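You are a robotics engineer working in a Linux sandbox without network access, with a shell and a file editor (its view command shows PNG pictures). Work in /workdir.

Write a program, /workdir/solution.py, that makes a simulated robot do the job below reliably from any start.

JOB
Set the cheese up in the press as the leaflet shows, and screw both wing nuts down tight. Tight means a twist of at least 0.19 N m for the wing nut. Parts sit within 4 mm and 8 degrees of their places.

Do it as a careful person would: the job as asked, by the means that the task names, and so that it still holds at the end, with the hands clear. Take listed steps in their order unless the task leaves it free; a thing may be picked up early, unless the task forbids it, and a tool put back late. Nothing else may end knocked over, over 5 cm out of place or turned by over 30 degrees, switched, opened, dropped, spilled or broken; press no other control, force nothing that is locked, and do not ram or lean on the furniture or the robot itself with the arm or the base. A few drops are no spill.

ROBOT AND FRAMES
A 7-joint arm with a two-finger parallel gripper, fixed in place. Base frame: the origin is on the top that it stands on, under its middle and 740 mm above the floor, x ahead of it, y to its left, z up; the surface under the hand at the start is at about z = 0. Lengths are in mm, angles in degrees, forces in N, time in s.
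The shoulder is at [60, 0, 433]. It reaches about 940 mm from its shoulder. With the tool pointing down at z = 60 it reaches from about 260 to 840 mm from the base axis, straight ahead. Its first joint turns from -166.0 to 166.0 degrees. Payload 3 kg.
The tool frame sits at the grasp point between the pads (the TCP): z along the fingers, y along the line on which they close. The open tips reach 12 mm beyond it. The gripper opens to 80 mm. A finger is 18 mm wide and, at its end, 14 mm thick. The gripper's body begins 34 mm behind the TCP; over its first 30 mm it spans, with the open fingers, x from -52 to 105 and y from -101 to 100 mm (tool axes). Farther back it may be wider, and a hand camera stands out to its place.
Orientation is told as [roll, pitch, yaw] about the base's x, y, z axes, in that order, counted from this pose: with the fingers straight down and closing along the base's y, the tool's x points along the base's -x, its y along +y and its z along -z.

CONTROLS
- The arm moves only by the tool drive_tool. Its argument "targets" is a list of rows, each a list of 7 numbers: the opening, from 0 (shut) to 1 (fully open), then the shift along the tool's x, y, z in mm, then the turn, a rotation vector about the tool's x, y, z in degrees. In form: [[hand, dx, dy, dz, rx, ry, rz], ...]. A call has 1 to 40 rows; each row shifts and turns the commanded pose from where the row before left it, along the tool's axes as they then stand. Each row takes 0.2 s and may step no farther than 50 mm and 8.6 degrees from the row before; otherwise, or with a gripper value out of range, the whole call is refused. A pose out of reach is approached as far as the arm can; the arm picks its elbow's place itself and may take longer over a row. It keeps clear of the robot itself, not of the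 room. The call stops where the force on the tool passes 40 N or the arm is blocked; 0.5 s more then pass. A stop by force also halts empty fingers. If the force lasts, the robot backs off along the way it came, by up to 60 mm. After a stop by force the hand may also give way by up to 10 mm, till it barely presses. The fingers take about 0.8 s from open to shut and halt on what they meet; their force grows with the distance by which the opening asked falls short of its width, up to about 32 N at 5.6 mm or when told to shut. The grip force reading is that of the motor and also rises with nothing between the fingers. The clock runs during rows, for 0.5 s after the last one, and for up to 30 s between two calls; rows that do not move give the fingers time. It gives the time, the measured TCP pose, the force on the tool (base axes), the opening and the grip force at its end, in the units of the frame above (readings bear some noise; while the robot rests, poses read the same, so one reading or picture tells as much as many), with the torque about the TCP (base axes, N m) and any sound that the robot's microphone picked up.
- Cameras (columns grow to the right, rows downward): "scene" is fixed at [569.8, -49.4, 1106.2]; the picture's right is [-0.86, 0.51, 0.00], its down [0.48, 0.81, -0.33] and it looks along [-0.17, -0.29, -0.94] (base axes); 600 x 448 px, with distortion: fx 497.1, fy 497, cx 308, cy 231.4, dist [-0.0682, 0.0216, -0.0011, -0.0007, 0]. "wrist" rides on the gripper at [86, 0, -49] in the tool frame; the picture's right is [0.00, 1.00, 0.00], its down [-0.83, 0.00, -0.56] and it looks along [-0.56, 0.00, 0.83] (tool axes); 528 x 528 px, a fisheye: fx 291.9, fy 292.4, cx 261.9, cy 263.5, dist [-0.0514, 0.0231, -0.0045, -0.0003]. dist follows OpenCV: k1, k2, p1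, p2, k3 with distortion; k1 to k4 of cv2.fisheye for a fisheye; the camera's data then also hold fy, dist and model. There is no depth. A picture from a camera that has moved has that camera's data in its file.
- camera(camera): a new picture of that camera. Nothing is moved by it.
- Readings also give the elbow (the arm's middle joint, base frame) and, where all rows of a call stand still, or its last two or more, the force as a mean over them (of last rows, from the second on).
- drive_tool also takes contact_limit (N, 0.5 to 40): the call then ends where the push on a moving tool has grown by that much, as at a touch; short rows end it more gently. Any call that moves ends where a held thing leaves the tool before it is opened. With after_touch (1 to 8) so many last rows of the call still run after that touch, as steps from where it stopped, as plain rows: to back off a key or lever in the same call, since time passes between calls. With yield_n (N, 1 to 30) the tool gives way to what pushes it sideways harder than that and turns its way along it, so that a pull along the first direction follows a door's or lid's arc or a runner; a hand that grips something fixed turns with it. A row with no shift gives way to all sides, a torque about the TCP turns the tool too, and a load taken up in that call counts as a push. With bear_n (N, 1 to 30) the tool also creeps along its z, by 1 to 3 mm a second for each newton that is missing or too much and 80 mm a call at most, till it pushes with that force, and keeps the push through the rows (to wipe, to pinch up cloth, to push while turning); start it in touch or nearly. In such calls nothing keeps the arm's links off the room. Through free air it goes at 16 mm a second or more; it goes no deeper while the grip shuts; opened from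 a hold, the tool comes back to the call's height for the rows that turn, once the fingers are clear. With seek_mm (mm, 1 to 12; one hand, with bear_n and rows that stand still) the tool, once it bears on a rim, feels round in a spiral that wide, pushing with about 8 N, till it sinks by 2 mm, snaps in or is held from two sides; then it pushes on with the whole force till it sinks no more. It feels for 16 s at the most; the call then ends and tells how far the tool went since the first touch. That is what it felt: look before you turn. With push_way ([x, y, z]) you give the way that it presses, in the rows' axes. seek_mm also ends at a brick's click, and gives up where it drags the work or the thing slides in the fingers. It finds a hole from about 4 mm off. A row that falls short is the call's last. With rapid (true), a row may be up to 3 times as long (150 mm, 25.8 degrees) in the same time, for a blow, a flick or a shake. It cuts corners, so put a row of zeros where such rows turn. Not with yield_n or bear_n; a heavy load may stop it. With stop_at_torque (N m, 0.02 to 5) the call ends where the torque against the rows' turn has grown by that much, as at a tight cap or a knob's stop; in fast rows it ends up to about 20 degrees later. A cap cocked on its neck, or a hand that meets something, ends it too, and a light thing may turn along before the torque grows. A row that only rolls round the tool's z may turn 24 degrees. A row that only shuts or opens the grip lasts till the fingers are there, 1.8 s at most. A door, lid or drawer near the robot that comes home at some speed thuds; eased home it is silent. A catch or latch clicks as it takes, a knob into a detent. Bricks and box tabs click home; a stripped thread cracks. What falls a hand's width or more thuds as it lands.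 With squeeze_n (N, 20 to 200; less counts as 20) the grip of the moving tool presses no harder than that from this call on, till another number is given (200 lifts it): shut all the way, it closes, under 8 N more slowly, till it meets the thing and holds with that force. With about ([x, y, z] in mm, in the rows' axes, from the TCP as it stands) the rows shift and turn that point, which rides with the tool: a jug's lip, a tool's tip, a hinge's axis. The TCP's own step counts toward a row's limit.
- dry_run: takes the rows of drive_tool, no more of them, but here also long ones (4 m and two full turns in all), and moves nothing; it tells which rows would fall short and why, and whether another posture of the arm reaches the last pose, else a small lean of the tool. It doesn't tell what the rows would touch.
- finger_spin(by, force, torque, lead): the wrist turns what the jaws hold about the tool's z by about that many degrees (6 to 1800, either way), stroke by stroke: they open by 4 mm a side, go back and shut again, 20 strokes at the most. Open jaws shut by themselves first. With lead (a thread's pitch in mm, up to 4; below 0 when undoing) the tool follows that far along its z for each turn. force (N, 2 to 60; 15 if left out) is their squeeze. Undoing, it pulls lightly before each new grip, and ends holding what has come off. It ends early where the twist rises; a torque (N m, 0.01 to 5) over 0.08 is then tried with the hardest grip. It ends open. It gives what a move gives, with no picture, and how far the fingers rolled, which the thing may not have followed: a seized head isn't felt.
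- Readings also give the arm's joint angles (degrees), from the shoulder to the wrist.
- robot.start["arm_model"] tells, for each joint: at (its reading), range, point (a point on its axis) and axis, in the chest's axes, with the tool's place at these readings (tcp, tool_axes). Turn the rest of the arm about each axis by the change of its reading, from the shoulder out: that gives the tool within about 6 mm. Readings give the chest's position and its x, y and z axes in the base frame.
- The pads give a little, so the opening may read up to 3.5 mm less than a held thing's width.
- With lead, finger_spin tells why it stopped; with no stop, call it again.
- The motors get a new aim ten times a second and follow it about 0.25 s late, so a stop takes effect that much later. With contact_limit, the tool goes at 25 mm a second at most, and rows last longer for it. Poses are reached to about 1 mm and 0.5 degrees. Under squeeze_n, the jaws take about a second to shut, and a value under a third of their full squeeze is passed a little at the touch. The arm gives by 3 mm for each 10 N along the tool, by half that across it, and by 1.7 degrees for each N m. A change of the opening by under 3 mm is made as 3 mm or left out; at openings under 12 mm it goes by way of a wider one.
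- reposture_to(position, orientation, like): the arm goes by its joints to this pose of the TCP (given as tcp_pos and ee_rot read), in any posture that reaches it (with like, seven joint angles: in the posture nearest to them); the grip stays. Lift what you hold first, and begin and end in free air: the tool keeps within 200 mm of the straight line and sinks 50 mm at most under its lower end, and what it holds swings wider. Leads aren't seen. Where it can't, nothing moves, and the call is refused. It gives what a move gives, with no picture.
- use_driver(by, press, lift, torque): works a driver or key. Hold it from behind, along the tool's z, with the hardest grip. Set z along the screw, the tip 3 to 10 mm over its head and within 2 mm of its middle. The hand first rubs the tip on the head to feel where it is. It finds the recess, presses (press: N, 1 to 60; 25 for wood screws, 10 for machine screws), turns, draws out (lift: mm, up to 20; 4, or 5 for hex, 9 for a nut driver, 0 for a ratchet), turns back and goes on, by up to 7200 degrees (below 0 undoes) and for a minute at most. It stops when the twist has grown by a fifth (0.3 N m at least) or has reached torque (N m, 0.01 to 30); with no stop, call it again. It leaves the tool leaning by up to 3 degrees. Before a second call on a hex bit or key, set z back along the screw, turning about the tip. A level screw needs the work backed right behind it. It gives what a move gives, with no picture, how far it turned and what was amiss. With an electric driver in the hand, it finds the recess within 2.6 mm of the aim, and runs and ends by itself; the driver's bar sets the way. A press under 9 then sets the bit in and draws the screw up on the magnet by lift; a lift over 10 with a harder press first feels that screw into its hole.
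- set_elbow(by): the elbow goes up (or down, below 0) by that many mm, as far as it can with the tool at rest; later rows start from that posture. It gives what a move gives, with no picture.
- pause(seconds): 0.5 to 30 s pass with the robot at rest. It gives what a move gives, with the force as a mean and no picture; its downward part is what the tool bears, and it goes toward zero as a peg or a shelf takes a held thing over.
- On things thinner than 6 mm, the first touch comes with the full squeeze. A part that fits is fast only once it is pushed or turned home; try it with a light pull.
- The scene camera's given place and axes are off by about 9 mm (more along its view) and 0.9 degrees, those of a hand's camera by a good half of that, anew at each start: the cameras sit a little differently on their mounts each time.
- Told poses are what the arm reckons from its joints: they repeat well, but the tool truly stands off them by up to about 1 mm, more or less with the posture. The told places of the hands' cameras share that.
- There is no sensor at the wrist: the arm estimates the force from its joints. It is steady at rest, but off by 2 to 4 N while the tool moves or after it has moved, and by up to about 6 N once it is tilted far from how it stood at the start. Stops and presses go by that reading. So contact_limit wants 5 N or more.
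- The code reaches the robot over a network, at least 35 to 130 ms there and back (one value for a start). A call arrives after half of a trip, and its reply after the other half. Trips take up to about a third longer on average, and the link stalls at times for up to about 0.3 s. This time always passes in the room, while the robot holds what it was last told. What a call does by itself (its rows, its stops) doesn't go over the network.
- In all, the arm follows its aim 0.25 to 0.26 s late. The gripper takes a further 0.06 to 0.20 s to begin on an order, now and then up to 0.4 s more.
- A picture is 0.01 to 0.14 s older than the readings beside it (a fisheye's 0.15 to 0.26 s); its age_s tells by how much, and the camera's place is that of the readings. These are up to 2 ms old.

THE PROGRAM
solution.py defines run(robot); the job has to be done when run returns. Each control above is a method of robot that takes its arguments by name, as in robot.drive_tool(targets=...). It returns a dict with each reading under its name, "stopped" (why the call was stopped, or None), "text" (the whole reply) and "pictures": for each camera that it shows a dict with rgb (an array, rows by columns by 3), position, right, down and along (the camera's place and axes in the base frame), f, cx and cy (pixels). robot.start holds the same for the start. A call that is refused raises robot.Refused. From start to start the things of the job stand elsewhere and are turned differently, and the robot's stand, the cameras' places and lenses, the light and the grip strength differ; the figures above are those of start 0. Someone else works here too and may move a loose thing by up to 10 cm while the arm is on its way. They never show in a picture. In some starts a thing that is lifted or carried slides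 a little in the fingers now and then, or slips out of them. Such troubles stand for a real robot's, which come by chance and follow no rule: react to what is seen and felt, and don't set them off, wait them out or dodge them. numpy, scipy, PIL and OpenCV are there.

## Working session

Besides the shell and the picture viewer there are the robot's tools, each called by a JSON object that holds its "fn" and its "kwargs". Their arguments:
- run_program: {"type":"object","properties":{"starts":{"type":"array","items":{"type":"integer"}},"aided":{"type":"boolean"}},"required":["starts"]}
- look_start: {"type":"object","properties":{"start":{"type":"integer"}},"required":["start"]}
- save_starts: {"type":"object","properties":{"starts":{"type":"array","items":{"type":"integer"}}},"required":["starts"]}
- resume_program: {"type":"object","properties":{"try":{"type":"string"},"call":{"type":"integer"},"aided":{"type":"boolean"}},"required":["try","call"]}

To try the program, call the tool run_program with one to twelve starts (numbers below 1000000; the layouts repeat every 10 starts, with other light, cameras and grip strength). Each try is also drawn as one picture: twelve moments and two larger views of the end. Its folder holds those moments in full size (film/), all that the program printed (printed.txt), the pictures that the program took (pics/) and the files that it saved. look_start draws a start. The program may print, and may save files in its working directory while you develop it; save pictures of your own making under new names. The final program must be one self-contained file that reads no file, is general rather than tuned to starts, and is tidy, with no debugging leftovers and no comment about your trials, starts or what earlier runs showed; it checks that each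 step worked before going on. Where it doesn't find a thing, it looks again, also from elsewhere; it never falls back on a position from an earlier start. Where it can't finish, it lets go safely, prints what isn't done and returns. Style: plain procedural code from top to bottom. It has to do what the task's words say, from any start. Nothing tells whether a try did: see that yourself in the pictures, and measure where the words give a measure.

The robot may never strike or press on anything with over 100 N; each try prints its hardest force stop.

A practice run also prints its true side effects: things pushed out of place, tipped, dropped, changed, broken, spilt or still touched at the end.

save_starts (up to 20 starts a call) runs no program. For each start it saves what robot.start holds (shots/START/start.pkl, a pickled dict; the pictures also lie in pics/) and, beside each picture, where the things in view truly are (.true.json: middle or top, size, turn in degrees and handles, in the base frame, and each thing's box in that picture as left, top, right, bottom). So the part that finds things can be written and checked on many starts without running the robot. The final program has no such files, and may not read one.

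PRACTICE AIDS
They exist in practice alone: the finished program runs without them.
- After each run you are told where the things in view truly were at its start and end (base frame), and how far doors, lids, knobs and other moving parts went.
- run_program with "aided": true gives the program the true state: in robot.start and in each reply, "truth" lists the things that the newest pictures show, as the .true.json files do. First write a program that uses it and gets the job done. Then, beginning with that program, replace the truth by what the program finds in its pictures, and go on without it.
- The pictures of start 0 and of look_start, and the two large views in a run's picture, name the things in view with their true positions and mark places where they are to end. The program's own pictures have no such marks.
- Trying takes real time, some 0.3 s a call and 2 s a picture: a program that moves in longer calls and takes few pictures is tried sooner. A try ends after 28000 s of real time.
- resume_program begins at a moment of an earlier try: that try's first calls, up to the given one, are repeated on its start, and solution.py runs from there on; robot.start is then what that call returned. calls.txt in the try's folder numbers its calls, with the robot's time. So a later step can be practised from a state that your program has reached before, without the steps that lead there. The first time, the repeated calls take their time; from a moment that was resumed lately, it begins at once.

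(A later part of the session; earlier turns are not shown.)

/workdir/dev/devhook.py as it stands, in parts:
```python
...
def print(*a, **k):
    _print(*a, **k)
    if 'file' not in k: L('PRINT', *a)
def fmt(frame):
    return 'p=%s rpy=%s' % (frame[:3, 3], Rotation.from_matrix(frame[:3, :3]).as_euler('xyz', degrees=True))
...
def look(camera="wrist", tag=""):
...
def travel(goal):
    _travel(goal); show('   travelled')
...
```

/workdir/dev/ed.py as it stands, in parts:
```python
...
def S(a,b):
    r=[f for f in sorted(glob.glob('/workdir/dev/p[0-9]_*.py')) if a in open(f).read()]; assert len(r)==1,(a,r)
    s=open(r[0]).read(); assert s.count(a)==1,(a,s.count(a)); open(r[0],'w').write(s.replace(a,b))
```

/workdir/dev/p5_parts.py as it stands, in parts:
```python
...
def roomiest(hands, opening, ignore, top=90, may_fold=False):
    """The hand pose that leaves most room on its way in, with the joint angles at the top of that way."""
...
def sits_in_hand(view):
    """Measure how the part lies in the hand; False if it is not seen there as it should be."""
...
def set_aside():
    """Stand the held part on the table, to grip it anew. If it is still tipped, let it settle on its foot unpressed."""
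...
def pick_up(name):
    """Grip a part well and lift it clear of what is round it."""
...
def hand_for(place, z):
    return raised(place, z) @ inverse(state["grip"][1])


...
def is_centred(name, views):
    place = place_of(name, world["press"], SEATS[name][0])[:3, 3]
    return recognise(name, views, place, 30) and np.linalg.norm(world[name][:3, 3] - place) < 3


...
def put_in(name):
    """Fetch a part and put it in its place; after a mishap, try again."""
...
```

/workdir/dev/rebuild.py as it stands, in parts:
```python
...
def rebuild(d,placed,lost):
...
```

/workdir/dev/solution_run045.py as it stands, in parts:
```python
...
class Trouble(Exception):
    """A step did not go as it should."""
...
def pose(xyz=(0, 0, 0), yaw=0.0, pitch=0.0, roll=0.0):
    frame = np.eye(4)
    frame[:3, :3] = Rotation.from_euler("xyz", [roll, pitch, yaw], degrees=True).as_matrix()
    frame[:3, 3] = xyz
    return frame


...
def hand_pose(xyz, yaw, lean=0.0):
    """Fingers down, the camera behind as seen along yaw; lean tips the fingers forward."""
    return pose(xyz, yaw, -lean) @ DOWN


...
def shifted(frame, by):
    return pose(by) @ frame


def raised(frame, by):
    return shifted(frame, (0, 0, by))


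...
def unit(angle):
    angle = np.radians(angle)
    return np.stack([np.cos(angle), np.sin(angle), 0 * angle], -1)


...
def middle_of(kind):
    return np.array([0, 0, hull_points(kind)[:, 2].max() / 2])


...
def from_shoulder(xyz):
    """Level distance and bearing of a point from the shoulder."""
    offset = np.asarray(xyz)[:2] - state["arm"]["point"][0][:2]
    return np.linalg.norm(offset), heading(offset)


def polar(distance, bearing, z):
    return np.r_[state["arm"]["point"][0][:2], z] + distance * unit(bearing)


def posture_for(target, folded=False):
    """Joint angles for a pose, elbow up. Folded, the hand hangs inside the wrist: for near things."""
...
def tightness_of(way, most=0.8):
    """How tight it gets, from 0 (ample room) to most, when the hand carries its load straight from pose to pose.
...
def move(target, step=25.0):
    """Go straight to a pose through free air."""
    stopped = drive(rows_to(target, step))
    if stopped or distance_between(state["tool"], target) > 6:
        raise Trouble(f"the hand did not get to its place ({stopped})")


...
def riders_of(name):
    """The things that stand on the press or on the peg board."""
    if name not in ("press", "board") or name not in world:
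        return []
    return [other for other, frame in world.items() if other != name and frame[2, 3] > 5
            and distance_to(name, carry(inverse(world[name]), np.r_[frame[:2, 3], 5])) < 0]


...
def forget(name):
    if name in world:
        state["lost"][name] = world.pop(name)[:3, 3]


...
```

{"fn": "resume_program", "kwargs": {"try": "045_start131", "call": 97, "aided": true}}

```text
start 131: the program ran to its end; ended at 158 s after 5 calls; force stops 0; side effects: none; picture: runs/046_start131/film.png
truly, at the start (base frame, mm): press base middle [353.0, -415.0, 110.0], turned 137.0 degrees; whey pan middle [513.0, -597.0, 10.0], turned 135.0 degrees; cheese mould middle [574.0, -359.0, 43.0], turned 140.0 degrees; wooden follower middle [700.0, -544.0, 30.0], turned 156.0 degrees; press bar middle [95.0, -241.0, 12.0], turned 144.0 degrees; press spring middle [304.0, -162.0, 28.0], turned 149.0 degrees; press spring middle [235.0, -121.0, 28.0], turned 149.0 degrees; wing nut middle [342.0, -109.0, 24.0], turned 149.0 degrees; wing nut middle [264.0, -63.0, 24.0], turned 149.0 degrees; peg board middle [285.0, -116.0, 10.0], turned 149.0 degrees
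truly, at the end (base frame, mm): press base middle [353.0, -415.0, 110.0], turned 137.0 degrees; whey pan middle [353.0, -416.0, 42.0], turned 137.0 degrees; cheese mould middle [352.0, -415.0, 78.0], turned 141.0 degrees; wooden follower middle [786.0, -554.0, 30.0], turned 153.0 degrees; press bar middle [95.0, -241.0, 12.0], turned 144.0 degrees; wing nut middle [342.0, -109.0, 24.0], turned 149.0 degrees; wing nut middle [264.0, -63.0, 24.0], turned 149.0 degrees; leaflet middle [338.0, -716.0, 133.0], turned 129.0 degrees
156.1
tcp_pos: [699.6, -543.3, 48.1]
ee_rot: [0.3, -22.8, -45.5]
contact_force: [0.5, 1.0, 2.4]
torque: [0.05, 0.12, 0.04]
finger_gap: 60.4
grip_force: 0.0
joint angles: [-39.2, 87.3, -2.2, 39.0, -0.1, 31.0, 6.6]
elbow: [305.8, -205.0, 365.9]
joints allow a turn about the tool's z of: [120.0, -230.0]
chest position: [-0.0, 0.1, 433.0]
chest axes: [[1.0, 0.0, 0.0], [0.0, 1.0, 0.0], [0.0, 0.0, 1.0]]
{'name': 'press base', 'centre': [353.0, -415.0, 110.0], 'size': [260.0, 170.0, 220.0], 'yaw': 137.0, 'tilt': 0, 'foot_top_z': [0.0, 220.0]}
{'name': 'whey pan', 'centre': [353.0, -416.0, 42.0], 'size': [136.0, 136.0, 20.0], 'yaw': 137.0, 'tilt': 0, 'foot_top_z': [32.0, 52.0]}
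{'name': 'cheese mould', 'centre': [352.0, -415.0, 78.0], 'size': [120.0, 120.0, 85.0], 'yaw': 141.0, 'tilt': 0, 'foot_top_z': [36.0, 121.0]}
{'name': 'wooden follower', 'centre': [786.0, -554.0, 30.0], 'size': [94.0, 94.0, 60.0], 'yaw': 153.0, 'tilt': 0, 'foot_top_z': [0.0, 60.0]}
{'name': 'press bar', 'centre': [95.0, -241.0, 12.0], 'size': [250.0, 42.0, 24.0], 'yaw': 144.0, 'tilt': 0, 'foot_top_z': [0.0, 24.0]}
{'name': 'press spring', 'centre': [304.0, -162.0, 28.0], 'size': [24.0, 23.0, 36.0], 'yaw': 149.0, 'tilt': 0, 'foot_top_z': [10.0, 46.0]}
{'name': 'press spring', 'centre': [235.0, -121.0, 28.0], 'size': [24.0, 23.0, 36.0], 'yaw': 149.0, 'tilt': 0, 'foot_top_z': [10.0, 46.0]}
{'name': 'wing nut', 'centre': [342.0, -109.0, 24.0], 'size': [52.0, 21.0, 27.0], 'yaw': 149.0, 'tilt': 0, 'foot_top_z': [10.0, 37.0]}
{'name': 'wing nut', 'centre': [264.0, -63.0, 24.0], 'size': [52.0, 21.0, 27.0], 'yaw': 149.0, 'tilt': 0, 'foot_top_z': [10.0, 37.0]}
{'name': 'leaflet', 'centre': [338.0, -716.0, 133.0], 'size': [420.0, 193.0, 265.0], 'yaw': 129.0, 'tilt': 0, 'foot_top_z': [0.0, 265.0]}
{'name': 'wooden follower', 'centre': [786.0, -554.0, 30.0], 'size': [94.0, 94.0, 60.0], 'yaw': 153.0, 'tilt': 0, 'foot_top_z': [0.0, 60.0]}
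t: 157.8
tcp_pos: [699.1, -543.3, 47.6]
ee_rot: [0.3, -22.8, -45.5]
contact_force: [0.9, 0.9, 2.3]
mean force: [0.83, 0.81, 2.21]
torque: [-0.04, 0.22, 0.04]
finger_gap: 0.0
grip_force: 19.5
joint angles: [-39.3, 87.3, -2.2, 39.1, -0.1, 31.0, 6.6]
elbow: [305.0, -204.9, 366.1]
joints allow a turn about the tool's z of: [120.0, -230.0]
chest position: [-0.0, 0.1, 433.0]
chest axes: [[1.0, 0.0, 0.0], [0.0, 1.0, 0.0], [0.0, 0.0, 1.0]]
{'name': 'wooden follower', 'centre': [786.0, -554.0, 30.0], 'size': [94.0, 94.0, 60.0], 'yaw': 153.0, 'tilt': 0, 'foot_top_z': [0.0, 60.0]}
```

```bash
cd /workdir; cat > solution.py <<'EOF'
import numpy as np
def run(robot):
    s = robot.start
    print("\n".join(s.get("text").split("\n")[:6]))
    r = robot.camera(camera="wrist")
    for t in r.get("truth", []):
        if "follow" in str(t): print(t)
EOF
```

```text
(no output)
```

{"fn": "resume_program", "kwargs": {"try": "045_start131", "call": 95, "aided": true}}

```text
start 131: the program ran to its end; ended at 152 s after 1 calls; force stops 0; side effects: none; picture: runs/047_start131/film.png
truly, at the start (base frame, mm): press base middle [353.0, -415.0, 110.0], turned 137.0 degrees; whey pan middle [513.0, -597.0, 10.0], turned 135.0 degrees; cheese mould middle [574.0, -359.0, 43.0], turned 140.0 degrees; wooden follower middle [700.0, -544.0, 30.0], turned 156.0 degrees; press bar middle [95.0, -241.0, 12.0], turned 144.0 degrees; press spring middle [304.0, -162.0, 28.0], turned 149.0 degrees; press spring middle [235.0, -121.0, 28.0], turned 149.0 degrees; wing nut middle [342.0, -109.0, 24.0], turned 149.0 degrees; wing nut middle [264.0, -63.0, 24.0], turned 149.0 degrees; peg board middle [285.0, -116.0, 10.0], turned 149.0 degrees
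truly, at the end (base frame, mm): press base middle [353.0, -415.0, 110.0], turned 137.0 degrees; cheese mould middle [352.0, -415.0, 78.0], turned 141.0 degrees; wooden follower middle [700.0, -544.0, 30.0], turned 156.0 degrees; wing nut middle [342.0, -109.0, 24.0], turned 149.0 degrees; leaflet middle [338.0, -716.0, 133.0], turned 129.0 degrees
t: 152.2
tcp_pos: [676.0, -520.2, 130.4]
ee_rot: [-0.2, -23.0, -44.8]
contact_force: [-0.8, 0.5, 1.2]
mean force: [-0.86, 0.48, 1.29]
torque: [0.17, -0.04, 0.15]
{'name': 'wooden follower', 'centre': [700.0, -544.0, 30.0], 'size': [94.0, 94.0, 60.0], 'yaw': 156.0, 'tilt': 0, 'foot_top_z': [0.0, 60.0]}
```

{"fn": "resume_program", "kwargs": {"try": "045_start131", "call": 96, "aided": true}}

```text
start 131: the program ran to its end; ended at 153 s after 1 calls; force stops 0; side effects: none; picture: runs/048_start131/film.png
truly, at the start (base frame, mm): press base middle [353.0, -415.0, 110.0], turned 137.0 degrees; whey pan middle [513.0, -597.0, 10.0], turned 135.0 degrees; cheese mould middle [574.0, -359.0, 43.0], turned 140.0 degrees; wooden follower middle [700.0, -544.0, 30.0], turned 156.0 degrees; press bar middle [95.0, -241.0, 12.0], turned 144.0 degrees; press spring middle [304.0, -162.0, 28.0], turned 149.0 degrees; press spring middle [235.0, -121.0, 28.0], turned 149.0 degrees; wing nut middle [342.0, -109.0, 24.0], turned 149.0 degrees; wing nut middle [264.0, -63.0, 24.0], turned 149.0 degrees; peg board middle [285.0, -116.0, 10.0], turned 149.0 degrees
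truly, at the end (base frame, mm): press base middle [353.0, -415.0, 110.0], turned 137.0 degrees; whey pan middle [353.0, -416.0, 42.0], turned 137.0 degrees; cheese mould middle [352.0, -415.0, 78.0], turned 141.0 degrees; wooden follower middle [758.0, -550.0, 30.0], turned 153.0 degrees; wing nut middle [342.0, -109.0, 24.0], turned 149.0 degrees; wing nut middle [264.0, -63.0, 24.0], turned 149.0 degrees; leaflet middle [338.0, -716.0, 133.0], turned 129.0 degrees
t: 153.3
tcp_pos: [686.7, -530.1, 94.7]
ee_rot: [-0.2, -23.0, -44.8]
contact_force: [0.1, 2.6, 2.1]
torque: [-0.15, 0.09, -0.08]
finger_gap: 60.4
{'name': 'wooden follower', 'centre': [750.0, -549.0, 30.0], 'size': [94.0, 94.0, 60.0], 'yaw': 153.0, 'tilt': 0, 'foot_top_z': [0.0, 60.0]}
```

{"fn": "resume_program", "kwargs": {"try": "045_start134", "call": 187, "aided": true}}

```text
start 134: the program ran to its end; ended at 284 s after 1 calls; force stops 0; side effects: none; picture: runs/049_start134/film.png
truly, at the start (base frame, mm): press base middle [347.0, -440.0, 110.0], turned 126.0 degrees; whey pan middle [524.0, -646.0, 10.0], turned 122.0 degrees; cheese mould middle [594.0, -377.0, 43.0], turned 127.0 degrees; wooden follower middle [700.0, -557.0, 30.0], turned 119.0 degrees; press bar middle [90.0, -274.0, 12.0], turned 145.0 degrees; press spring middle [285.0, -176.0, 28.0], turned 153.0 degrees; press spring middle [214.0, -139.0, 28.0], turned 153.0 degrees; wing nut middle [319.0, -120.0, 24.0], turned 153.0 degrees; wing nut middle [239.0, -79.0, 24.0], turned 153.0 degrees; peg board middle [263.0, -131.0, 10.0], turned 153.0 degrees
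truly, at the end (base frame, mm): press base middle [347.0, -440.0, 110.0], turned 126.0 degrees; whey pan middle [349.0, -441.0, 42.0], turned 98.0 degrees; cheese mould middle [347.0, -441.0, 78.0], turned 120.0 degrees; wooden follower middle [686.0, -544.0, 30.0], turned 121.0 degrees; press spring middle [285.0, -176.0, 28.0], turned 153.0 degrees; press spring middle [214.0, -139.0, 28.0], turned 153.0 degrees; wing nut middle [319.0, -120.0, 24.0], turned 153.0 degrees; wing nut middle [239.0, -79.0, 24.0], turned 153.0 degrees; leaflet middle [379.0, -849.0, 133.0], turned 128.0 degrees
taken
{'name': 'wooden follower', 'centre': [686.0, -544.0, 30.0], 'size': [94.0, 94.0, 60.0], 'yaw': 121.0, 'tilt': 0, 'foot_top_z': [0.0, 60.0]}
```

{"fn": "resume_program", "kwargs": {"try": "045_start134", "call": 190, "aided": true}}

```text
start 134: the program ran to its end; ended at 290 s after 1 calls; force stops 0; side effects: none; picture: runs/050_start134/film.png
truly, at the start (base frame, mm): press base middle [347.0, -440.0, 110.0], turned 126.0 degrees; whey pan middle [524.0, -646.0, 10.0], turned 122.0 degrees; cheese mould middle [594.0, -377.0, 43.0], turned 127.0 degrees; wooden follower middle [700.0, -557.0, 30.0], turned 119.0 degrees; press bar middle [90.0, -274.0, 12.0], turned 145.0 degrees; press spring middle [285.0, -176.0, 28.0], turned 153.0 degrees; press spring middle [214.0, -139.0, 28.0], turned 153.0 degrees; wing nut middle [319.0, -120.0, 24.0], turned 153.0 degrees; wing nut middle [239.0, -79.0, 24.0], turned 153.0 degrees; peg board middle [263.0, -131.0, 10.0], turned 153.0 degrees
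truly, at the end (base frame, mm): press base middle [347.0, -440.0, 110.0], turned 126.0 degrees; whey pan middle [349.0, -441.0, 42.0], turned 98.0 degrees; cheese mould middle [347.0, -441.0, 78.0], turned 120.0 degrees; wooden follower middle [722.0, -584.0, 30.0], turned 121.0 degrees; press spring middle [285.0, -176.0, 28.0], turned 153.0 degrees; press spring middle [214.0, -139.0, 28.0], turned 153.0 degrees; wing nut middle [319.0, -120.0, 24.0], turned 153.0 degrees; wing nut middle [239.0, -79.0, 24.0], turned 153.0 degrees; leaflet middle [379.0, -849.0, 133.0], turned 128.0 degrees
t: 289.6
tcp_pos: [685.2, -543.7, 48.0]
ee_rot: [0.0, 22.9, 119.6]
contact_force: [1.1, -1.0, 1.8]
torque: [0.1, 0.04, 0.04]
finger_gap: 60.5
{'name': 'wooden follower', 'centre': [722.0, -584.0, 30.0], 'size': [94.0, 94.0, 60.0], 'yaw': 121.0, 'tilt': 0, 'foot_top_z': [0.0, 60.0]}
```

{"fn": "resume_program", "kwargs": {"try": "045_start134", "call": 227, "aided": true}}

```text
start 134: the program ran to its end; ended at 348 s after 1 calls; force stops 0; side effects: none; picture: runs/051_start134/film.png
truly, at the start (base frame, mm): press base middle [347.0, -440.0, 110.0], turned 126.0 degrees; whey pan middle [524.0, -646.0, 10.0], turned 122.0 degrees; cheese mould middle [594.0, -377.0, 43.0], turned 127.0 degrees; wooden follower middle [700.0, -557.0, 30.0], turned 119.0 degrees; press bar middle [90.0, -274.0, 12.0], turned 145.0 degrees; press spring middle [285.0, -176.0, 28.0], turned 153.0 degrees; press spring middle [214.0, -139.0, 28.0], turned 153.0 degrees; wing nut middle [319.0, -120.0, 24.0], turned 153.0 degrees; wing nut middle [239.0, -79.0, 24.0], turned 153.0 degrees; peg board middle [263.0, -131.0, 10.0], turned 153.0 degrees
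truly, at the end (base frame, mm): press base middle [347.0, -440.0, 110.0], turned 126.0 degrees; whey pan middle [349.0, -441.0, 42.0], turned 98.0 degrees; cheese mould middle [347.0, -441.0, 78.0], turned 120.0 degrees; wooden follower middle [722.0, -584.0, 30.0], turned 121.0 degrees; press spring middle [285.0, -176.0, 28.0], turned 153.0 degrees; press spring middle [214.0, -139.0, 28.0], turned 153.0 degrees; wing nut middle [319.0, -120.0, 24.0], turned 153.0 degrees; wing nut middle [239.0, -79.0, 24.0], turned 153.0 degrees; leaflet middle [379.0, -849.0, 133.0], turned 128.0 degrees
t: 348.2
tcp_pos: [707.9, -568.9, 56.2]
ee_rot: [0.5, 41.9, 135.2]
contact_force: [1.2, -2.1, 1.7]
torque: [0.2, 0.15, 0.04]
finger_gap: 60.5
{'name': 'wooden follower', 'centre': [722.0, -584.0, 30.0], 'size': [94.0, 94.0, 60.0], 'yaw': 121.0, 'tilt': 0, 'foot_top_z': [0.0, 60.0]}
```

```bash
cd /workdir; cp dev/solution_run045.py solution.py; cd dev; cat p0_head.py; cat p7_run.py; cat res.py; cat rebuild.py; cat mk.sh; cat empty.py
```

```text
"""Set the cheese up in the press and screw both wing nuts down.

The leaflet's order: whey pan between the pins, mould in the pan, follower on
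the curd, bar over both rods, a spring on each rod, a wing nut on each rod.
Lengths are in mm, angles in degrees; poses are 4 x 4 matrices in the base frame.
"""
import contextlib
import functools
import itertools

import cv2
import numpy as np
from scipy.fft import fft2, ifft2
from scipy.optimize import least_squares
from scipy.sparse.csgraph import shortest_path
from scipy.spatial.transform import Rotation

# ---------------------------------------------------------------- the things

DECK = 32.0
ROD_X = 100.0
ROD_TOP = 220.0
BOARD_TOP = 10.0
PAN_FLOOR = 4.0
CURD_TOP = 52.0
CLUTTER = 45.0
UPRIGHT = 7.0

# A tube is (x, y, inner radius, outer radius, bottom, top); a box is (x, y,
# half length, half width, bottom, top). A thing's origin is under its middle.
TUBES = {
    "press": [(x, 0, 0, 5, DECK, ROD_TOP) for x in (-ROD_X, ROD_X)]
    + [(x, y, 0, 3.8, DECK, 44) for x in (-52.9, 52.9) for y in (-52.9, 52.9)],
    "pan": [(0, 0, 66.6, 68.3, 0.5, 20), (0, 0, 0, 66.6, 0.5, PAN_FLOOR)],
    "mould": [(0, 0, 49.5, 52.7, 0, 85), (0, 0, 0, 59.5, 0, 4), (0, 0, 0, 49.5, 0, CURD_TOP)],
    "follower": [(0, 0, 0, 47, 0.5, 14), (0, 0, 0, 18.8, 14, 60)],
    "spring": [(0, 0, 6.4, 12, 0, 36)],
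    "nut": [(0, 0, 5, 10.5, 0, 14)],
    "cheese": [(0, 0, 0, 50, 3, 41)],
}
BOXES = {
    "press": [(0, 0, 129.3, 84.5, 0, DECK - 1)],
    "bar": [(0, 0, 124.8, 20.8, 0, 24)],
    "board": [(0, 0, 85, 60, 0, BOARD_TOP)],
    "nut": [(x, 0, 8, 2.3, 8, 26) for x in (-18, 18)],
    "stand": [(-15, 47, 175, 175, 65, 100), (10, 0, 125, 100, 100, 240), (-140, 160, 30, 30, 100, 1200)],
    "leaflet": [(0, 24 * i - 84, 210, 12, 0, 33 * (i + 1)) for i in range(8)],
}
ROUND = ("pan", "mould", "follower", "spring", "cheese")

# The height of a part's foot in its place, and the height from which it is led straight down.
SEATS = {"pan": (DECK, 50), "mould": (DECK + PAN_FLOOR, 60), "follower": (DECK + PAN_FLOOR + CURD_TOP, 127),
         "bar": (148, ROD_TOP + 4), "spring": (172, ROD_TOP + 4), "nut": (209, ROD_TOP + 4)}

state = {}  # the robot, its last readings and what it holds
world = {}  # the pose of every thing that has been seen and is not in the hand


class Trouble(Exception):
    """A step did not go as it should."""


# ---------------------------------------------------------------- geometry

def pose(xyz=(0, 0, 0), yaw=0.0, pitch=0.0, roll=0.0):
    frame = np.eye(4)
    frame[:3, :3] = Rotation.from_euler("xyz", [roll, pitch, yaw], degrees=True).as_matrix()
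    frame[:3, 3] = xyz
    return frame


DOWN = np.diag([-1.0, 1.0, -1.0, 1.0])
inverse = np.linalg.inv


def hand_pose(xyz, yaw, lean=0.0):
    """Fingers down, the camera behind as seen along yaw; lean tips the fingers forward."""
    return pose(xyz, yaw, -lean) @ DOWN


def nudge(change):
    """The pose of a shift and a rotation vector."""
    frame = np.eye(4)
    frame[:3, :3] = cv2.Rodrigues(np.radians(change[3:]))[0]
    frame[:3, 3] = change[:3]
    return frame


def shifted(frame, by):
    return pose(by) @ frame


def raised(frame, by):
    return shifted(frame, (0, 0, by))


def carry(frame, points):
    return np.asarray(points, float) @ frame[:3, :3].T + frame[:3, 3]


def heading(vector):
    return np.degrees(np.arctan2(vector[1], vector[0]))


def unit(angle):
    angle = np.radians(angle)
    return np.stack([np.cos(angle), np.sin(angle), 0 * angle], -1)


def wrap(angle, period=360.0):
    return (angle + period / 2) % period - period / 2


def tilt_of(frame):
    return np.degrees(np.arccos(np.clip(frame[2, 2], -1, 1)))


def turn_between(a, b):
    return np.degrees(Rotation.from_matrix(a[:3, :3].T @ b[:3, :3]).as_rotvec())


def angle_between(a, b):
    return np.linalg.norm(turn_between(a, b))


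def distance_between(a, b):
    return np.linalg.norm(a[:3, 3] - b[:3, 3])


def poses_between(a, b, step):
    """The straight way from one pose to another, in even steps."""
    shift, turn = b[:3, 3] - a[:3, 3], turn_between(a, b)
    count = int(max(np.linalg.norm(shift) / step, np.linalg.norm(turn) / min(8.0, step / 2))) + 1
    return [shifted(a @ nudge(np.r_[0, 0, 0, part * turn]), part * shift) for part in np.linspace(0, 1, count + 1)]


def kind_of(name):
    return name.split()[0]


def spun(kind, frame, angle):
    """The same pose of a thing, with its frame spun about its axis by as much of angle as its shape allows."""
    return frame @ pose(yaw=angle if kind in ROUND else 180 * round(angle / 180))


def distance_to(kind, points):
    """Signed distance of points, given in a thing's own frame, from that thing."""
    best = np.full(points.shape[:-1], np.inf)
    x, y, z = np.moveaxis(points, -1, 0)
    gaps = [[abs(x - cx) - a, abs(y - cy) - b, np.maximum(z0 - z, z - z1)]
            for cx, cy, a, b, z0, z1 in BOXES.get(kind, [])]
    for cx, cy, inner, outer, z0, z1 in TUBES.get(kind, []):
        r = np.hypot(x - cx, y - cy)
        gaps.append([np.maximum(r - outer, inner - r if inner else -outer), np.maximum(z0 - z, z - z1)])
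    for gap in map(np.array, gaps):
        best = np.minimum(best, np.linalg.norm(np.maximum(gap, 0), axis=0) + np.minimum(gap.max(0), 0))
    return best


def segment(a, b, spacing):
    """Points along a straight edge, each followed by the edge's direction."""
    a, b = np.array(a, float), np.array(b, float)
    length = np.linalg.norm(b - a)
    count = max(2, int(length / spacing))
    steps = (np.arange(count)[:, None] + 0.5) / count
    return np.c_[a + steps * (b - a), np.tile((b - a) / length, (count, 1))]


def ring(x, y, z, radius, spacing):
    count = max(16, int(2 * np.pi * radius / spacing))
    angles = np.arange(count) * 360.0 / count
    return np.c_[[x, y, z] + radius * unit(angles), unit(angles + 90)]


def rectangle(x, y, a, b, z, spacing):
    corners = [(x + a, y + b, z), (x - a, y + b, z), (x - a, y - b, z), (x + a, y - b, z)]
    return np.vstack([segment(corners[i - 1], corners[i], spacing) for i in range(4)])


@functools.cache
def hull_points(kind):
    edges = [ring(x, y, z, r, 10) for x, y, _, r, *ends in TUBES.get(kind, []) for z in ends]
    edges += [rectangle(x, y, a, b, z, 10) for x, y, a, b, *ends in BOXES.get(kind, []) for z in ends]
    return np.vstack(edges)[:, :3]


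def middle_of(kind):
    return np.array([0, 0, hull_points(kind)[:, 2].max() / 2])


def bottom_of(kind, frame):
    return carry(frame, hull_points(kind))[:, 2].min()


# ---------------------------------------------------------------- the job

STEPS = [(put_in, "pan", "the whey pan between the pins"),
         (put_in, "mould", "the mould in the pan"),
         (put_in, "follower", "the follower on the curd"),
         (put_in, "bar", "the bar over the rods"),
         (put_in, "spring 1", "the first spring on its rod"),
         (put_in, "spring 2", "the second spring on its rod"),
         (put_in, "nut 1", "the first wing nut on its rod"),
         (put_in, "nut 2", "the second wing nut on its rod"),
         (screw_down, "nut 2", "one wing nut tight"),
         (screw_down, "nut 1", "the other wing nut tight")]


def let_go():
    """Stand what is held on the table, or else on what lies under it, and take the open hand up."""
    if state["grip"]:
        with contextlib.suppress(Trouble):
            set_aside()
    if state["grip"]:
        with contextlib.suppress(Trouble):
            set_down(held_height() + 5)
    state["grip"] = None
    set_opening(max(state["opening"], state["gap"] + 16))
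    drive(rows_to(raised(state["tool"], 60), 15), contact_limit=15)


def run(robot):
    begin(robot)
    state["turned"] = {"nut 1": FIRST_TURN, "nut 2": FIRST_TURN}
    left = list(STEPS)
    try:
        survey()
        for step, name, _ in STEPS:
            step(name)
            left.pop(0)
        rise_to(ROD_TOP + 130)
        print("The cheese is set up in the press and both wing nuts are tight.")
    except (Trouble, robot.Refused) as trouble:
        print(f"Stopped: {trouble}. Not done: {'; '.join(words for _, _, words in left) or 'hand clear'}.")
        with contextlib.suppress(Trouble, robot.Refused):
            let_go()


def survey():
    w = _pk.load(open('/workdir/dev/w.pkl','rb'))
    world.update(w['world']); state.update(mount=w['mount'], table=w['table'], lost=w['lost'])
from pic import *
def rebuild(d,placed,lost):
    P=sorted(pics(d),key=lambda p:int(p.split('/')[-1].split('_')[0]))
    world.clear(); world['stand']=pose(); state['mount']=np.eye(4)
    v0=pic(P[1]); V=[pic(p) for p in P[2:6]]
    f=find('press',[v0],polar(450,-20,0),400,**UNCALIBRATED)
    world["press"] = spun("press", f, wrap(from_shoulder(f[:3, 3])[1] - heading(f[:3, 0])))
    print(calibrate_camera(V),fmt(world['press']),fmt(state['mount']))
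    for name in ("mould", "follower", "pan", "bar", "board", "leaflet"): recognise(name, V, world["press"][:3, 3], 600)
    for name in ("cheese 1", "cheese 2"): recognise(name, V, world["bar"][:3, 3], 400)
    B=[pic(p) for p in P[6:9]]
    recognise('board',B,world['board'][:3,3],250)
    for name in ("spring 1", "spring 2", "nut 1", "nut 2"): recognise(name, B, raised(world["board"], BOARD_TOP)[:3, 3], 90)
    table=cv2.convexHull(np.float32([frame[:2, 3] for frame in world.values()]))
    for n in placed: world[n]=place_of(n,world['press'],SEATS[kind_of(n)][0])
    L={n:world.pop(n)[:3,3] for n in lost}
    for n,f in world.items(): print(n,fmt(f))
    pickle.dump(dict(world=dict(world),mount=state['mount'],table=table,lost=L),open('/workdir/dev/w.pkl','wb'))
#!/bin/bash
cd /workdir/dev; cat p[0-9]_*.py devhook.py "$@" > ../solution.py; python3 -m py_compile ../solution.py
```

View /workdir/runs/045_start131/film.png

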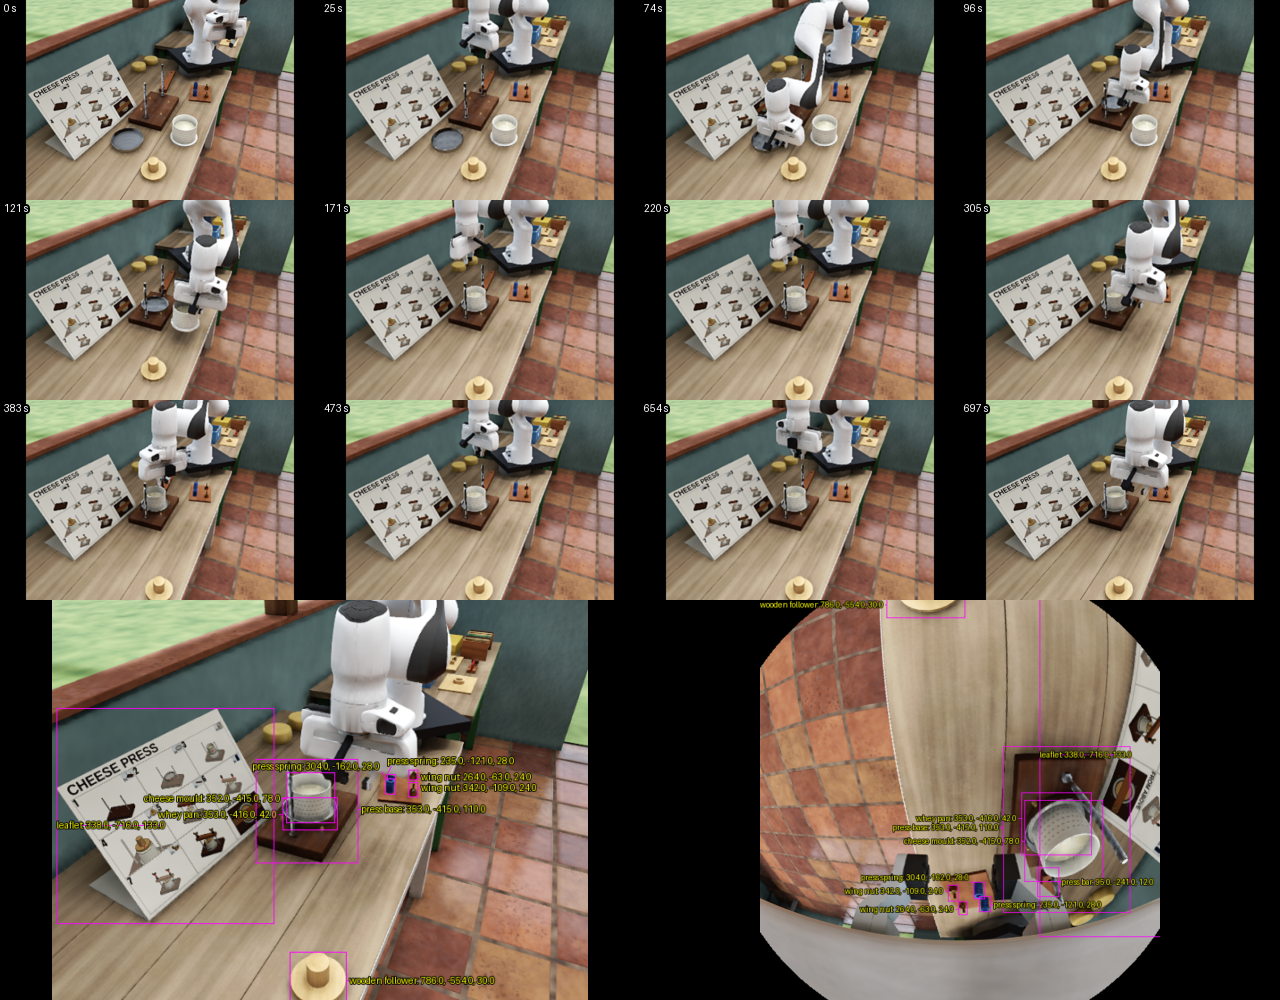

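```bash
cd /workdir/dev; mkdir -p old7; cp p[0-9]_*.py old7/; cat devhook.py; cat ed.py; cat pic.py | head -40; cat lg.sh; ls ../runs/045_start131/pics | head -30 | tr '\n' ' '; sed -n 98,125p ../runs/045_start131/calls.txt | tr '\n' ';'
```

```text
import pickle as _pk, time as _time, os as _os, inspect as _ins, functools as _ft
np.set_printoptions(precision=1, suppress=True, linewidth=200)
_log = open('log.txt', 'w')
def L(*a):
    print('%6.1f' % (state.get('t') or 0), *a, file=_log, flush=True)
_print = print
def print(*a, **k):
    _print(*a, **k)
    if 'file' not in k: L('PRINT', *a)
def fmt(frame):
    return 'p=%s rpy=%s' % (frame[:3, 3], Rotation.from_matrix(frame[:3, :3]).as_euler('xyz', degrees=True))
NV = [0]; LIMIT = [2400]
_look = look
def look(camera="wrist", tag=""):
    v = _look(camera)
    v['truth'] = state.get('pic_truth')
    e = {k: x for k, x in v.items() if k != 'image'}
    e.update(tag=tag or _ins.stack()[1].function, world=dict(world), grip=state['grip'], mount=state['mount'], t=state.get('t'), joints=state['joints'], call=state.get('calls'),
             state={k: v for k, v in state.items() if k not in ('robot', 'reply', 'pic_truth')})
    v['k'] = NV[0]; NV[0] += 1
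    _pk.dump(e, open('view%03d.pkl' % v['k'], 'wb'))
    L('look', v['k'], e['tag'], fmt(v['tool'] @ DOWN), 'gap', v['gap'])
    return v
_view_of = view_of
def view_of(reply, camera):
    state['pic_truth'] = reply.get('truth')
    return _view_of(reply, camera)
_note = note
def note(reply):
    state['t'] = reply['t']; state['reply'] = reply
    if reply['t'] > LIMIT[0]: raise SystemExit('time limit')
    for l in reply['text'].split('\n'):
        if 'sound' in l or 'heard' in l or 'microphone' in l: L('   SOUND', l)
    return _note(reply)
def show(tag):
    r = state['reply']
    L(f"{tag}: p={r['tcp_pos']} rot={r['ee_rot']} F={r['contact_force']} T={r['torque']} gap={r['finger_gap']} q={np.round(r['joint angles']).astype(int).tolist()}", (r['stopped'] or '')[:90])
NAMES={'press base':'press','whey pan':'pan','cheese mould':'mould','wooden follower':'follower','press bar':'bar','press spring':'spring','wing nut':'nut','peg board':'board','leaflet':'leaflet','small farm cheese':'cheese'}
def true_of(kind, frame, view):
    c = [o for o in view.get('truth') or [] if NAMES.get(o['name']) == kind]
    if not c: return ''
    o = min(c, key=lambda o: np.hypot(o['centre'][0] - frame[0, 3], o['centre'][1] - frame[1, 3]))
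    return 'TRUE %s foot %s yaw %s tilt %s' % (o['centre'], o['foot_top_z'][0], o['yaw'], o['tilt'])
_fit = fit
def fit(name, guess, views, *a, **k):
    f, s = _fit(name, guess, views, *a, **k)
    who = _ins.stack()[1].function
    if who not in ('find', 'fit_near', '<listcomp>', 'find_fallen'):
        d = inverse(guess) @ f
        L('  fit', who, name, 'near' if k.get('near') is not None else '', fmt(f), '%.2f' % s, 'change', fmt(d), true_of(kind_of(name), f, views[0]))
    else: state.setdefault('shares', []).append(round(s, 2))
    return f, s
_fit_near = fit_near
def fit_near(name, guess, views, *a, **k):
    f, s = _fit_near(name, guess, views, *a, **k)
    L('  fit_near', _ins.stack()[1].function, name, fmt(f), '%.2f' % s, 'change', fmt(inverse(guess) @ f), true_of(kind_of(name), f, views[0]))
    return f, s
_find = find
def find(name, views, around, radius, **a):
    state['shares'] = []
    f = _find(name, views, around, radius, **a)
    L('  find', name, radius, 'NONE' if f is None else fmt(f), *state['shares'], '' if f is None else true_of(kind_of(name), f, views[0]))
    return f
_find_fallen = find_fallen
def find_fallen(name, views, around, radius):
    state['shares'] = []
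    f = _find_fallen(name, views, around, radius)
    L('  find_fallen', name, radius, 'NONE' if f is None else fmt(f), *state['shares'], '' if f is None else true_of(kind_of(name), f, views[0]))
    return f
_sight_nut = sight_nut
def sight_nut(name):
    state['shares'] = []
    z = _sight_nut(name)
    L('  sight_nut', name, round(z, 1), fmt(world[name]), *state['shares'])
    return z
_drive = drive
def drive(rows, **o):
    s = _drive(rows, **o)
    if s or o: show('   drive %s %d %s' % (_ins.stack()[1].function, len(rows), o))
    return s
_set_opening = set_opening
def set_opening(w):
    _set_opening(w); show('   opening %.0f' % w)
_travel = travel
def travel(goal):
    _travel(goal); show('   travelled')
_swing = swing
def swing(goal):
    try: _swing(goal)
    except Exception: show('   SWING FAILED to %s' % goal); raise
    if abs(goal - state['joints']).max() > 6: L('      swing off', goal, state['joints'])
def _traced(f):
    @_ft.wraps(f)
    def g(*a, **k):
        L('>', f.__name__, *[x for x in a if isinstance(x, (str, int, float))], state.get('turned') or '')
        return f(*a, **k)
    return g
for _n in 'put_in take_again pick_up grip set_aside set_down aim lead_in check_seat back_off start_thread screw_down run_down stroke is_tight search_for search_board is_still_there let_go locate_press draw_nearer'.split():
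    if _n in globals(): globals()[_n] = _traced(globals()[_n])
_way_aside = way_aside
def way_aside():
    w = _way_aside()
    q = state['joints']
    for a, b in zip([state['tool']] + w, w):
        for h in poses_between(a, b, 20)[1:]: q = joints_for(h, q, STRAIGHT)
    L('  way_aside tight %.2f' % tightness_of(w + [raised(w[-1], 90)]), 'lift %.0f' % distance_between(state['tool'], w[0]), 'to', fmt(w[-1] @ DOWN), 'q', q.round().astype(int).tolist())
    return w
def from_view(robot, path):
    v = _pk.load(open(path, 'rb'))
    world.clear(); world.update(v['world']); state.clear(); state.update(v['state']); state['robot'] = robot
    if 'tcp_pos' in robot.start: note(robot.start)
import glob
def S(a,b):
    r=[f for f in sorted(glob.glob('/workdir/dev/p[0-9]_*.py')) if a in open(f).read()]; assert len(r)==1,(a,r)
    s=open(r[0]).read(); assert s.count(a)==1,(a,s.count(a)); open(r[0],'w').write(s.replace(a,b))
from off import *
WR=np.eye(4); WR[:3,0]=[0,1,0]; WR[:3,1]=[-0.83,0,-0.56]; WR[:3,2]=[-0.56,0,0.83]; WR[:3,3]=[86,0,-49]
def pic(path,gap=80):
    j=json.load(open(path[:-4]+'.json')); j['rgb']=cv2.imread(path)[...,::-1].copy()
    told=np.eye(4); told[:3]=np.array([j['right'],j['down'],j['along'],j['position']],float).T
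    state['tool']=told@inverse(WR); state['gap']=gap
    v=view_of({'pictures':{'wrist':j}},'wrist'); v['k']=0; v['tag']=path[-13:-10]
    return v
def pics(d): return sorted(glob.glob(d+'/pics/*_wrist.png'))
#!/bin/bash
# lg.sh run_dir t0 t1
awk -v a=${2:-0} -v b=${3:-99999} '$1>=a && $1<=b' /workdir/runs/$1/log.txt | grep -v "opening\|> stroke\|fit sight_nut\|> is_still\|> pick_up" | sed "s/{'nut 1.*}$//; s/stopped in row/row/; s/the force on the tool//; s/ T=\[[^]]*\]//; s/{'contact_limit': 7.0}//; s/changed by as much.*/touch/; s/  */ /g" | cut -c1-${4:-200}
000_scene.json 000_scene.png 000_wrist.json 000_wrist.png 007_wrist.json 007_wrist.png 010_wrist.json 010_wrist.png 014_wrist.json 014_wrist.png 019_wrist.json 019_wrist.png 023_wrist.json 023_wrist.png 028_wrist.json 028_wrist.png 032_wrist.json 032_wrist.png 036_wrist.json 036_wrist.png 045_wrist.json 045_wrist.png 052_wrist.json 052_wrist.png 063_wrist.json 063_wrist.png 076_wrist.json 076_wrist.png 081_wrist.json 081_wrist.png 98 157.5 s drive_tool;99 158.6 s drive_tool;100 159.7 s pause;101 162.7 s drive_tool;102 164.3 s reposture_to;103 165.8 s reposture_to;104 167.3 s reposture_to;105 168.4 s pause;106 168.5 s camera;107 171.4 s reposture_to;108 172.5 s pause;109 172.7 s camera;110 175.6 s reposture_to;111 178.4 s reposture_to;112 179.5 s pause;113 179.7 s camera;114 182.7 s reposture_to;115 183.8 s pause;116 183.9 s camera;117 186.7 s reposture_to;118 188.9 s reposture_to;119 191.2 s reposture_to;120 192.4 s pause;121 192.5 s camera;122 195.3 s reposture_to;123 196.5 s pause;124 196.6 s camera;125 199.4 s reposture_to;
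```

```bash
cd /workdir/dev; cat off.py; python3 - <<'EOF'
from ed import S
S('''FAR_GRASPS = [(15, 0, 0), (23, 0, 0), (31, 0, 0), (35, 4, 0), (42, 6, 0), (50, 6, 0),
              (42, 11, 4), (42, 16, 8), (42, 20, 11), (42, 23, 13.5)]
''','''FAR_GRASPS = [(15, 0, 0), (23, 0, 0), (31, 0, 0), (35, 4, 0), (42, 6, 0), (50, 6, 0), (42, 11, 4)]
# To serve as a rake, the bar is gripped nearer to its end and with the hand leaning: the change, in tool axes.
RAKE_GRIP = pose((20, 0, 0), pitch=-28)
''')
S('''    choice = None if under_stand else roomiest(hands, width + FINGER_ROOM + spare, [name])
''','''    hands = [hand @ RAKE_GRIP for hand in hands] if state["raking"] else hands
    choice = None if under_stand else roomiest(hands, width + FINGER_ROOM + spare, [name])
''')
S('''lost={}, barred=[],''','''lost={}, barred=[], raking=False,''')
S('''

# ---------------------------------------------------------------- putting in place
''','''

def rake_in(name):
    """Draw a part that stands beyond reach nearer by its knob, with the bar's far end slanting down behind it."""
    state["raking"] = True
    try:
        pick_up("bar")
    finally:
        state["raking"] = False
    distance, bearing = from_shoulder(world[name][:3, 3])
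    rim = polar(distance + GRIPS[name][1] / 2, bearing, 2 * middle_of(name)[2])
    hooks = (pose(rim, bearing, slant) @ pose((-85, 0, 0)) for slant in (24, 20, 16, 12, 8))
    hook = next((hook for hook in hooks if all(posture_for(hand_for(hook, z)) is not None for z in (0, 50))), None)
    travel(None if hook is None else posture_for(hand_for(hook, 50)))
    if not sits_in_hand(look()):
        raise Trouble("the bar has turned in the fingers")
    forget(name)
    move(hand_for(hook, -3), 5)
    pulls = (pull * unit(bearing) for pull in range(int(distance) - 760, 30, -20))
    pull = next((pull for pull in pulls if tightness_of([shifted(state["tool"], -pull)]) < 1), np.zeros(3))
    move(shifted(state["tool"], -pull), 6)
    move(raised(state["tool"], 50), 10)
    world[name] = pose(state["lost"][name] - pull)
    set_aside()


# ---------------------------------------------------------------- putting in place
''')
S('''    if name == "follower" and name not in riders_of("press") and not is_centred("mould", views):
        put_in("mould")
''','''    if name == "follower" and name not in riders_of("press") and not is_centred("mould", views):
        put_in("mould")
    if name == "follower" and from_shoulder(world[name][:3, 3])[0] > FARTHEST:
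        rake_in(name)
''')
S('''# To serve as a rake''','''FARTHEST = 868.0
# To serve as a rake''')
EOF
sed -i "s/let_go locate_press draw_nearer/let_go locate_press rake_in/" devhook.py
python3 - <<'EOF'
import sys; sys.path.insert(0,'/workdir/dev')
from rebuild import *
print(fmt(hand_pose((-38,0,19),0)@RAKE_GRIP), fmt(hand_pose((-58,0,19),0,28)))
# reach for each far grasp
for lean,short,low in FAR_GRASPS+[(42,16,8)]:
    best=0
    for r in range(800,900):
        f=pose(polar(r,-40,0),-40)
        ok=False
        for yaw in (0,180):
            for side in (-1,1):
                h=f@hand_pose((0,0,48),yaw)@pose(pitch=side*lean)@pose((-side*low,0,-short))
                if posture_for(h) is not None: ok=True
        if ok: best=r
    print(lean,short,low,best)
rebuild('/workdir/runs/045_start131',['pan','mould'],[])
EOF
```

```text
"""offline helpers"""
import pickle,json,glob,sys,time
import numpy as np
np.set_printoptions(precision=2,suppress=True,linewidth=200)
for f in sorted(glob.glob('/workdir/dev/p[0-9]_*.py')):
    exec(compile(open(f).read(),f,'exec'))
from mont import mont
NAMES={'press base':'press','whey pan':'pan','cheese mould':'mould','wooden follower':'follower','press bar':'bar','press spring':'spring','wing nut':'nut','peg board':'board','leaflet':'leaflet'}
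def truth_world(things):
    W={}
    for o in things:
        n=NAMES.get(o['name'])
        if not n: continue
        if n in('spring','nut'):
            n=n+(' 2' if n+' 1' in W else ' 1')
        W[n]=pose([o['centre'][0],o['centre'][1],o['foot_top_z'][0]],o['yaw'])
    return W
def layout(i):
    W={}
    for k in (i%10,i%10+10):
        for c in ('wrist','scene'):
            w=truth_world(json.load(open(f'/workdir/shots/{k}/pics/000_{c}.true.json'))['things'])
            if c=='scene' or True:
                for n in w:
                    if c=='scene' or n.split()[0] not in('spring','nut'): W[n]=w[n]
    return W
class Fake:
    def __init__(s,i): s.start=pickle.load(open(f'/workdir/shots/{i}/start.pkl','rb'))
def setup(i):
    begin(Fake(i)); world.update(layout(i))
def run_dir(n): return sorted(glob.glob('/workdir/runs/%03d_*'%n))[0] if isinstance(n,int) else n
def load(n,k,apply=True):
    v=pickle.load(open(run_dir(n)+'/view%03d.pkl'%k,'rb'))
    v['image']=cv2.GaussianBlur(v['rgb'].astype(np.float32),(0,0),0.6); v['k']=k
    if apply:
        world.clear(); world.update(v['world']); state.update(grip=v['grip'],mount=v['mount'],tool=v['tool'],gap=v['gap'],joints=v['joints'])
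    return v
def nviews(n): return len(glob.glob(run_dir(n)+'/view*.pkl'))
def fmt(frame):
    return 'p=%s rpy=%s' % (frame[:3, 3], Rotation.from_matrix(frame[:3, :3]).as_euler('xyz', degrees=True))
def draw(v,items=None,sc=1.0,box=None,label=True):
    im=cv2.resize(v['rgb'],None,fx=sc,fy=sc,interpolation=cv2.INTER_CUBIC)
    if items is None:
        items={n:f for n,f in world.items() if n not in('stand','leaflet')}
        if state.get('grip'): items[state['grip'][0]]=v['tool']@state['grip'][1]
    for n,f in items.items():
        e=visible_edges(n,f,v)
        for u in project(v,carry(f,e[:,:3])):
            cv2.circle(im,tuple(int(a) for a in ((u+.5)*sc-.5)*16),12,(0,255,0),-1,cv2.LINE_AA,4)
    if box: im=im[int(box[1]*sc):int(box[3]*sc),int(box[0]*sc):int(box[2]*sc)].copy()
    if label: cv2.putText(im,f"{v['k']} {v['tag']}",(5,im.shape[0]-8),0,0.6,(255,0,0),2)
    return im
def sheet(n,ks,cols=3,sc=1.0,box=None,overlay=True):
    ims=[]
    for k in ks:
        v=load(n,k); ims.append(draw(v,None if overlay else {},sc,box))
    mont(ims,cols,'/workdir/v/a.png')
if 'arm' not in state: begin(Fake(0))
def survey(i,run=18):
    d='/workdir/runs/%03d_start%d'%(run,i)
    V=[load(d,k) for k in range(nviews(d))]
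    T={}
    for v in V:
        for n,f in truth_world(v['truth'] or []).items():
            if kind_of(n) not in('nut','spring') or v['tag']=='board': T[n]=f
    return V,T
p=[-58.   0.  19.] rpy=[180.  28. 180.] p=[-58.   0.  19.] rpy=[180.  28. 180.]
15 0 0 825
23 0 0 841
31 0 0 853
35 4 0 860
42 6 0 865
50 6 0 861
42 11 4 872
42 16 8 879
True p=[ 352.77 -415.09    0.  ] rpy=[  0.     0.   -42.94] p=[-0.46  6.24 -8.49] rpy=[ 0.25 -0.16 -0.  ]
stand p=[0. 0. 0.] rpy=[0. 0. 0.]
press p=[ 352.77 -415.09    0.  ] rpy=[  0.     0.   -42.94]
mould p=[ 352.77 -415.09   36.  ] rpy=[  0.     0.   -42.94]
follower p=[ 700.94 -544.93    0.  ] rpy=[0. 0. 0.]
pan p=[ 352.77 -415.09   32.  ] rpy=[  0.     0.   -42.94]
bar p=[  95.2  -241.14    0.  ] rpy=[  0.     0.   143.93]
board p=[ 285.15 -116.2     0.  ] rpy=[  0.     0.   148.97]
leaflet p=[ 335.97 -716.57    0.  ] rpy=[  0.     0.   128.45]
cheese 1 p=[-149.35 -361.39    0.  ] rpy=[0. 0. 0.]
cheese 2 p=[-220.28 -247.92    0.  ] rpy=[0. 0. 0.]
spring 1 p=[ 234.82 -121.12   10.  ] rpy=[0. 0. 0.]
spring 2 p=[ 303.68 -162.3    10.  ] rpy=[0. 0. 0.]
nut 1 p=[ 341.45 -109.04   10.  ] rpy=[  0.     0.   148.89]
nut 2 p=[264.05 -62.64  10.  ] rpy=[  0.     0.   148.85]
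```

```bash
cd /workdir/dev; python3 -c "
from rebuild import *
rebuild('/workdir/runs/045_start131',['pan','mould'],['follower'])" >/dev/null; (cat res.py; echo "STEPS[:] = STEPS[2:4]") > h.py; ./mk.sh h.py; cp w.pkl w131.pkl
```

```text
(no output)
```

{"fn": "resume_program", "kwargs": {"try": "045_start131", "call": 101, "aided": true}}

```text
start 131: the program ran to its end; ended at 423 s after 156 calls; force stops 0; side effects: none; picture: runs/052_start131/film.png
truly, at the start (base frame, mm): press base middle [353.0, -415.0, 110.0], turned 137.0 degrees; whey pan middle [513.0, -597.0, 10.0], turned 135.0 degrees; cheese mould middle [574.0, -359.0, 43.0], turned 140.0 degrees; wooden follower middle [700.0, -544.0, 30.0], turned 156.0 degrees; press bar middle [95.0, -241.0, 12.0], turned 144.0 degrees; press spring middle [304.0, -162.0, 28.0], turned 149.0 degrees; press spring middle [235.0, -121.0, 28.0], turned 149.0 degrees; wing nut middle [342.0, -109.0, 24.0], turned 149.0 degrees; wing nut middle [264.0, -63.0, 24.0], turned 149.0 degrees; peg board middle [285.0, -116.0, 10.0], turned 149.0 degrees
truly, at the end (base frame, mm): press base middle [353.0, -415.0, 110.0], turned 137.0 degrees; whey pan middle [353.0, -416.0, 42.0], turned 137.0 degrees; cheese mould middle [352.0, -415.0, 78.0], turned 141.0 degrees; wooden follower middle [353.0, -416.0, 118.0], turned 80.0 degrees; press bar middle [353.0, -415.0, 160.0], turned -42.0 degrees; press spring middle [304.0, -162.0, 28.0], turned 149.0 degrees; press spring middle [235.0, -121.0, 28.0], turned 149.0 degrees; wing nut middle [342.0, -109.0, 24.0], turned 149.0 degrees; wing nut middle [264.0, -63.0, 24.0], turned 149.0 degrees; leaflet middle [338.0, -716.0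, 133.0], turned 129.0 degrees; peg board middle [285.0, -116.0, 10.0], turned 149.0 degrees
Mishap: the follower cannot be reached.
The cheese is set up in the press and both wing nuts are tight.
```

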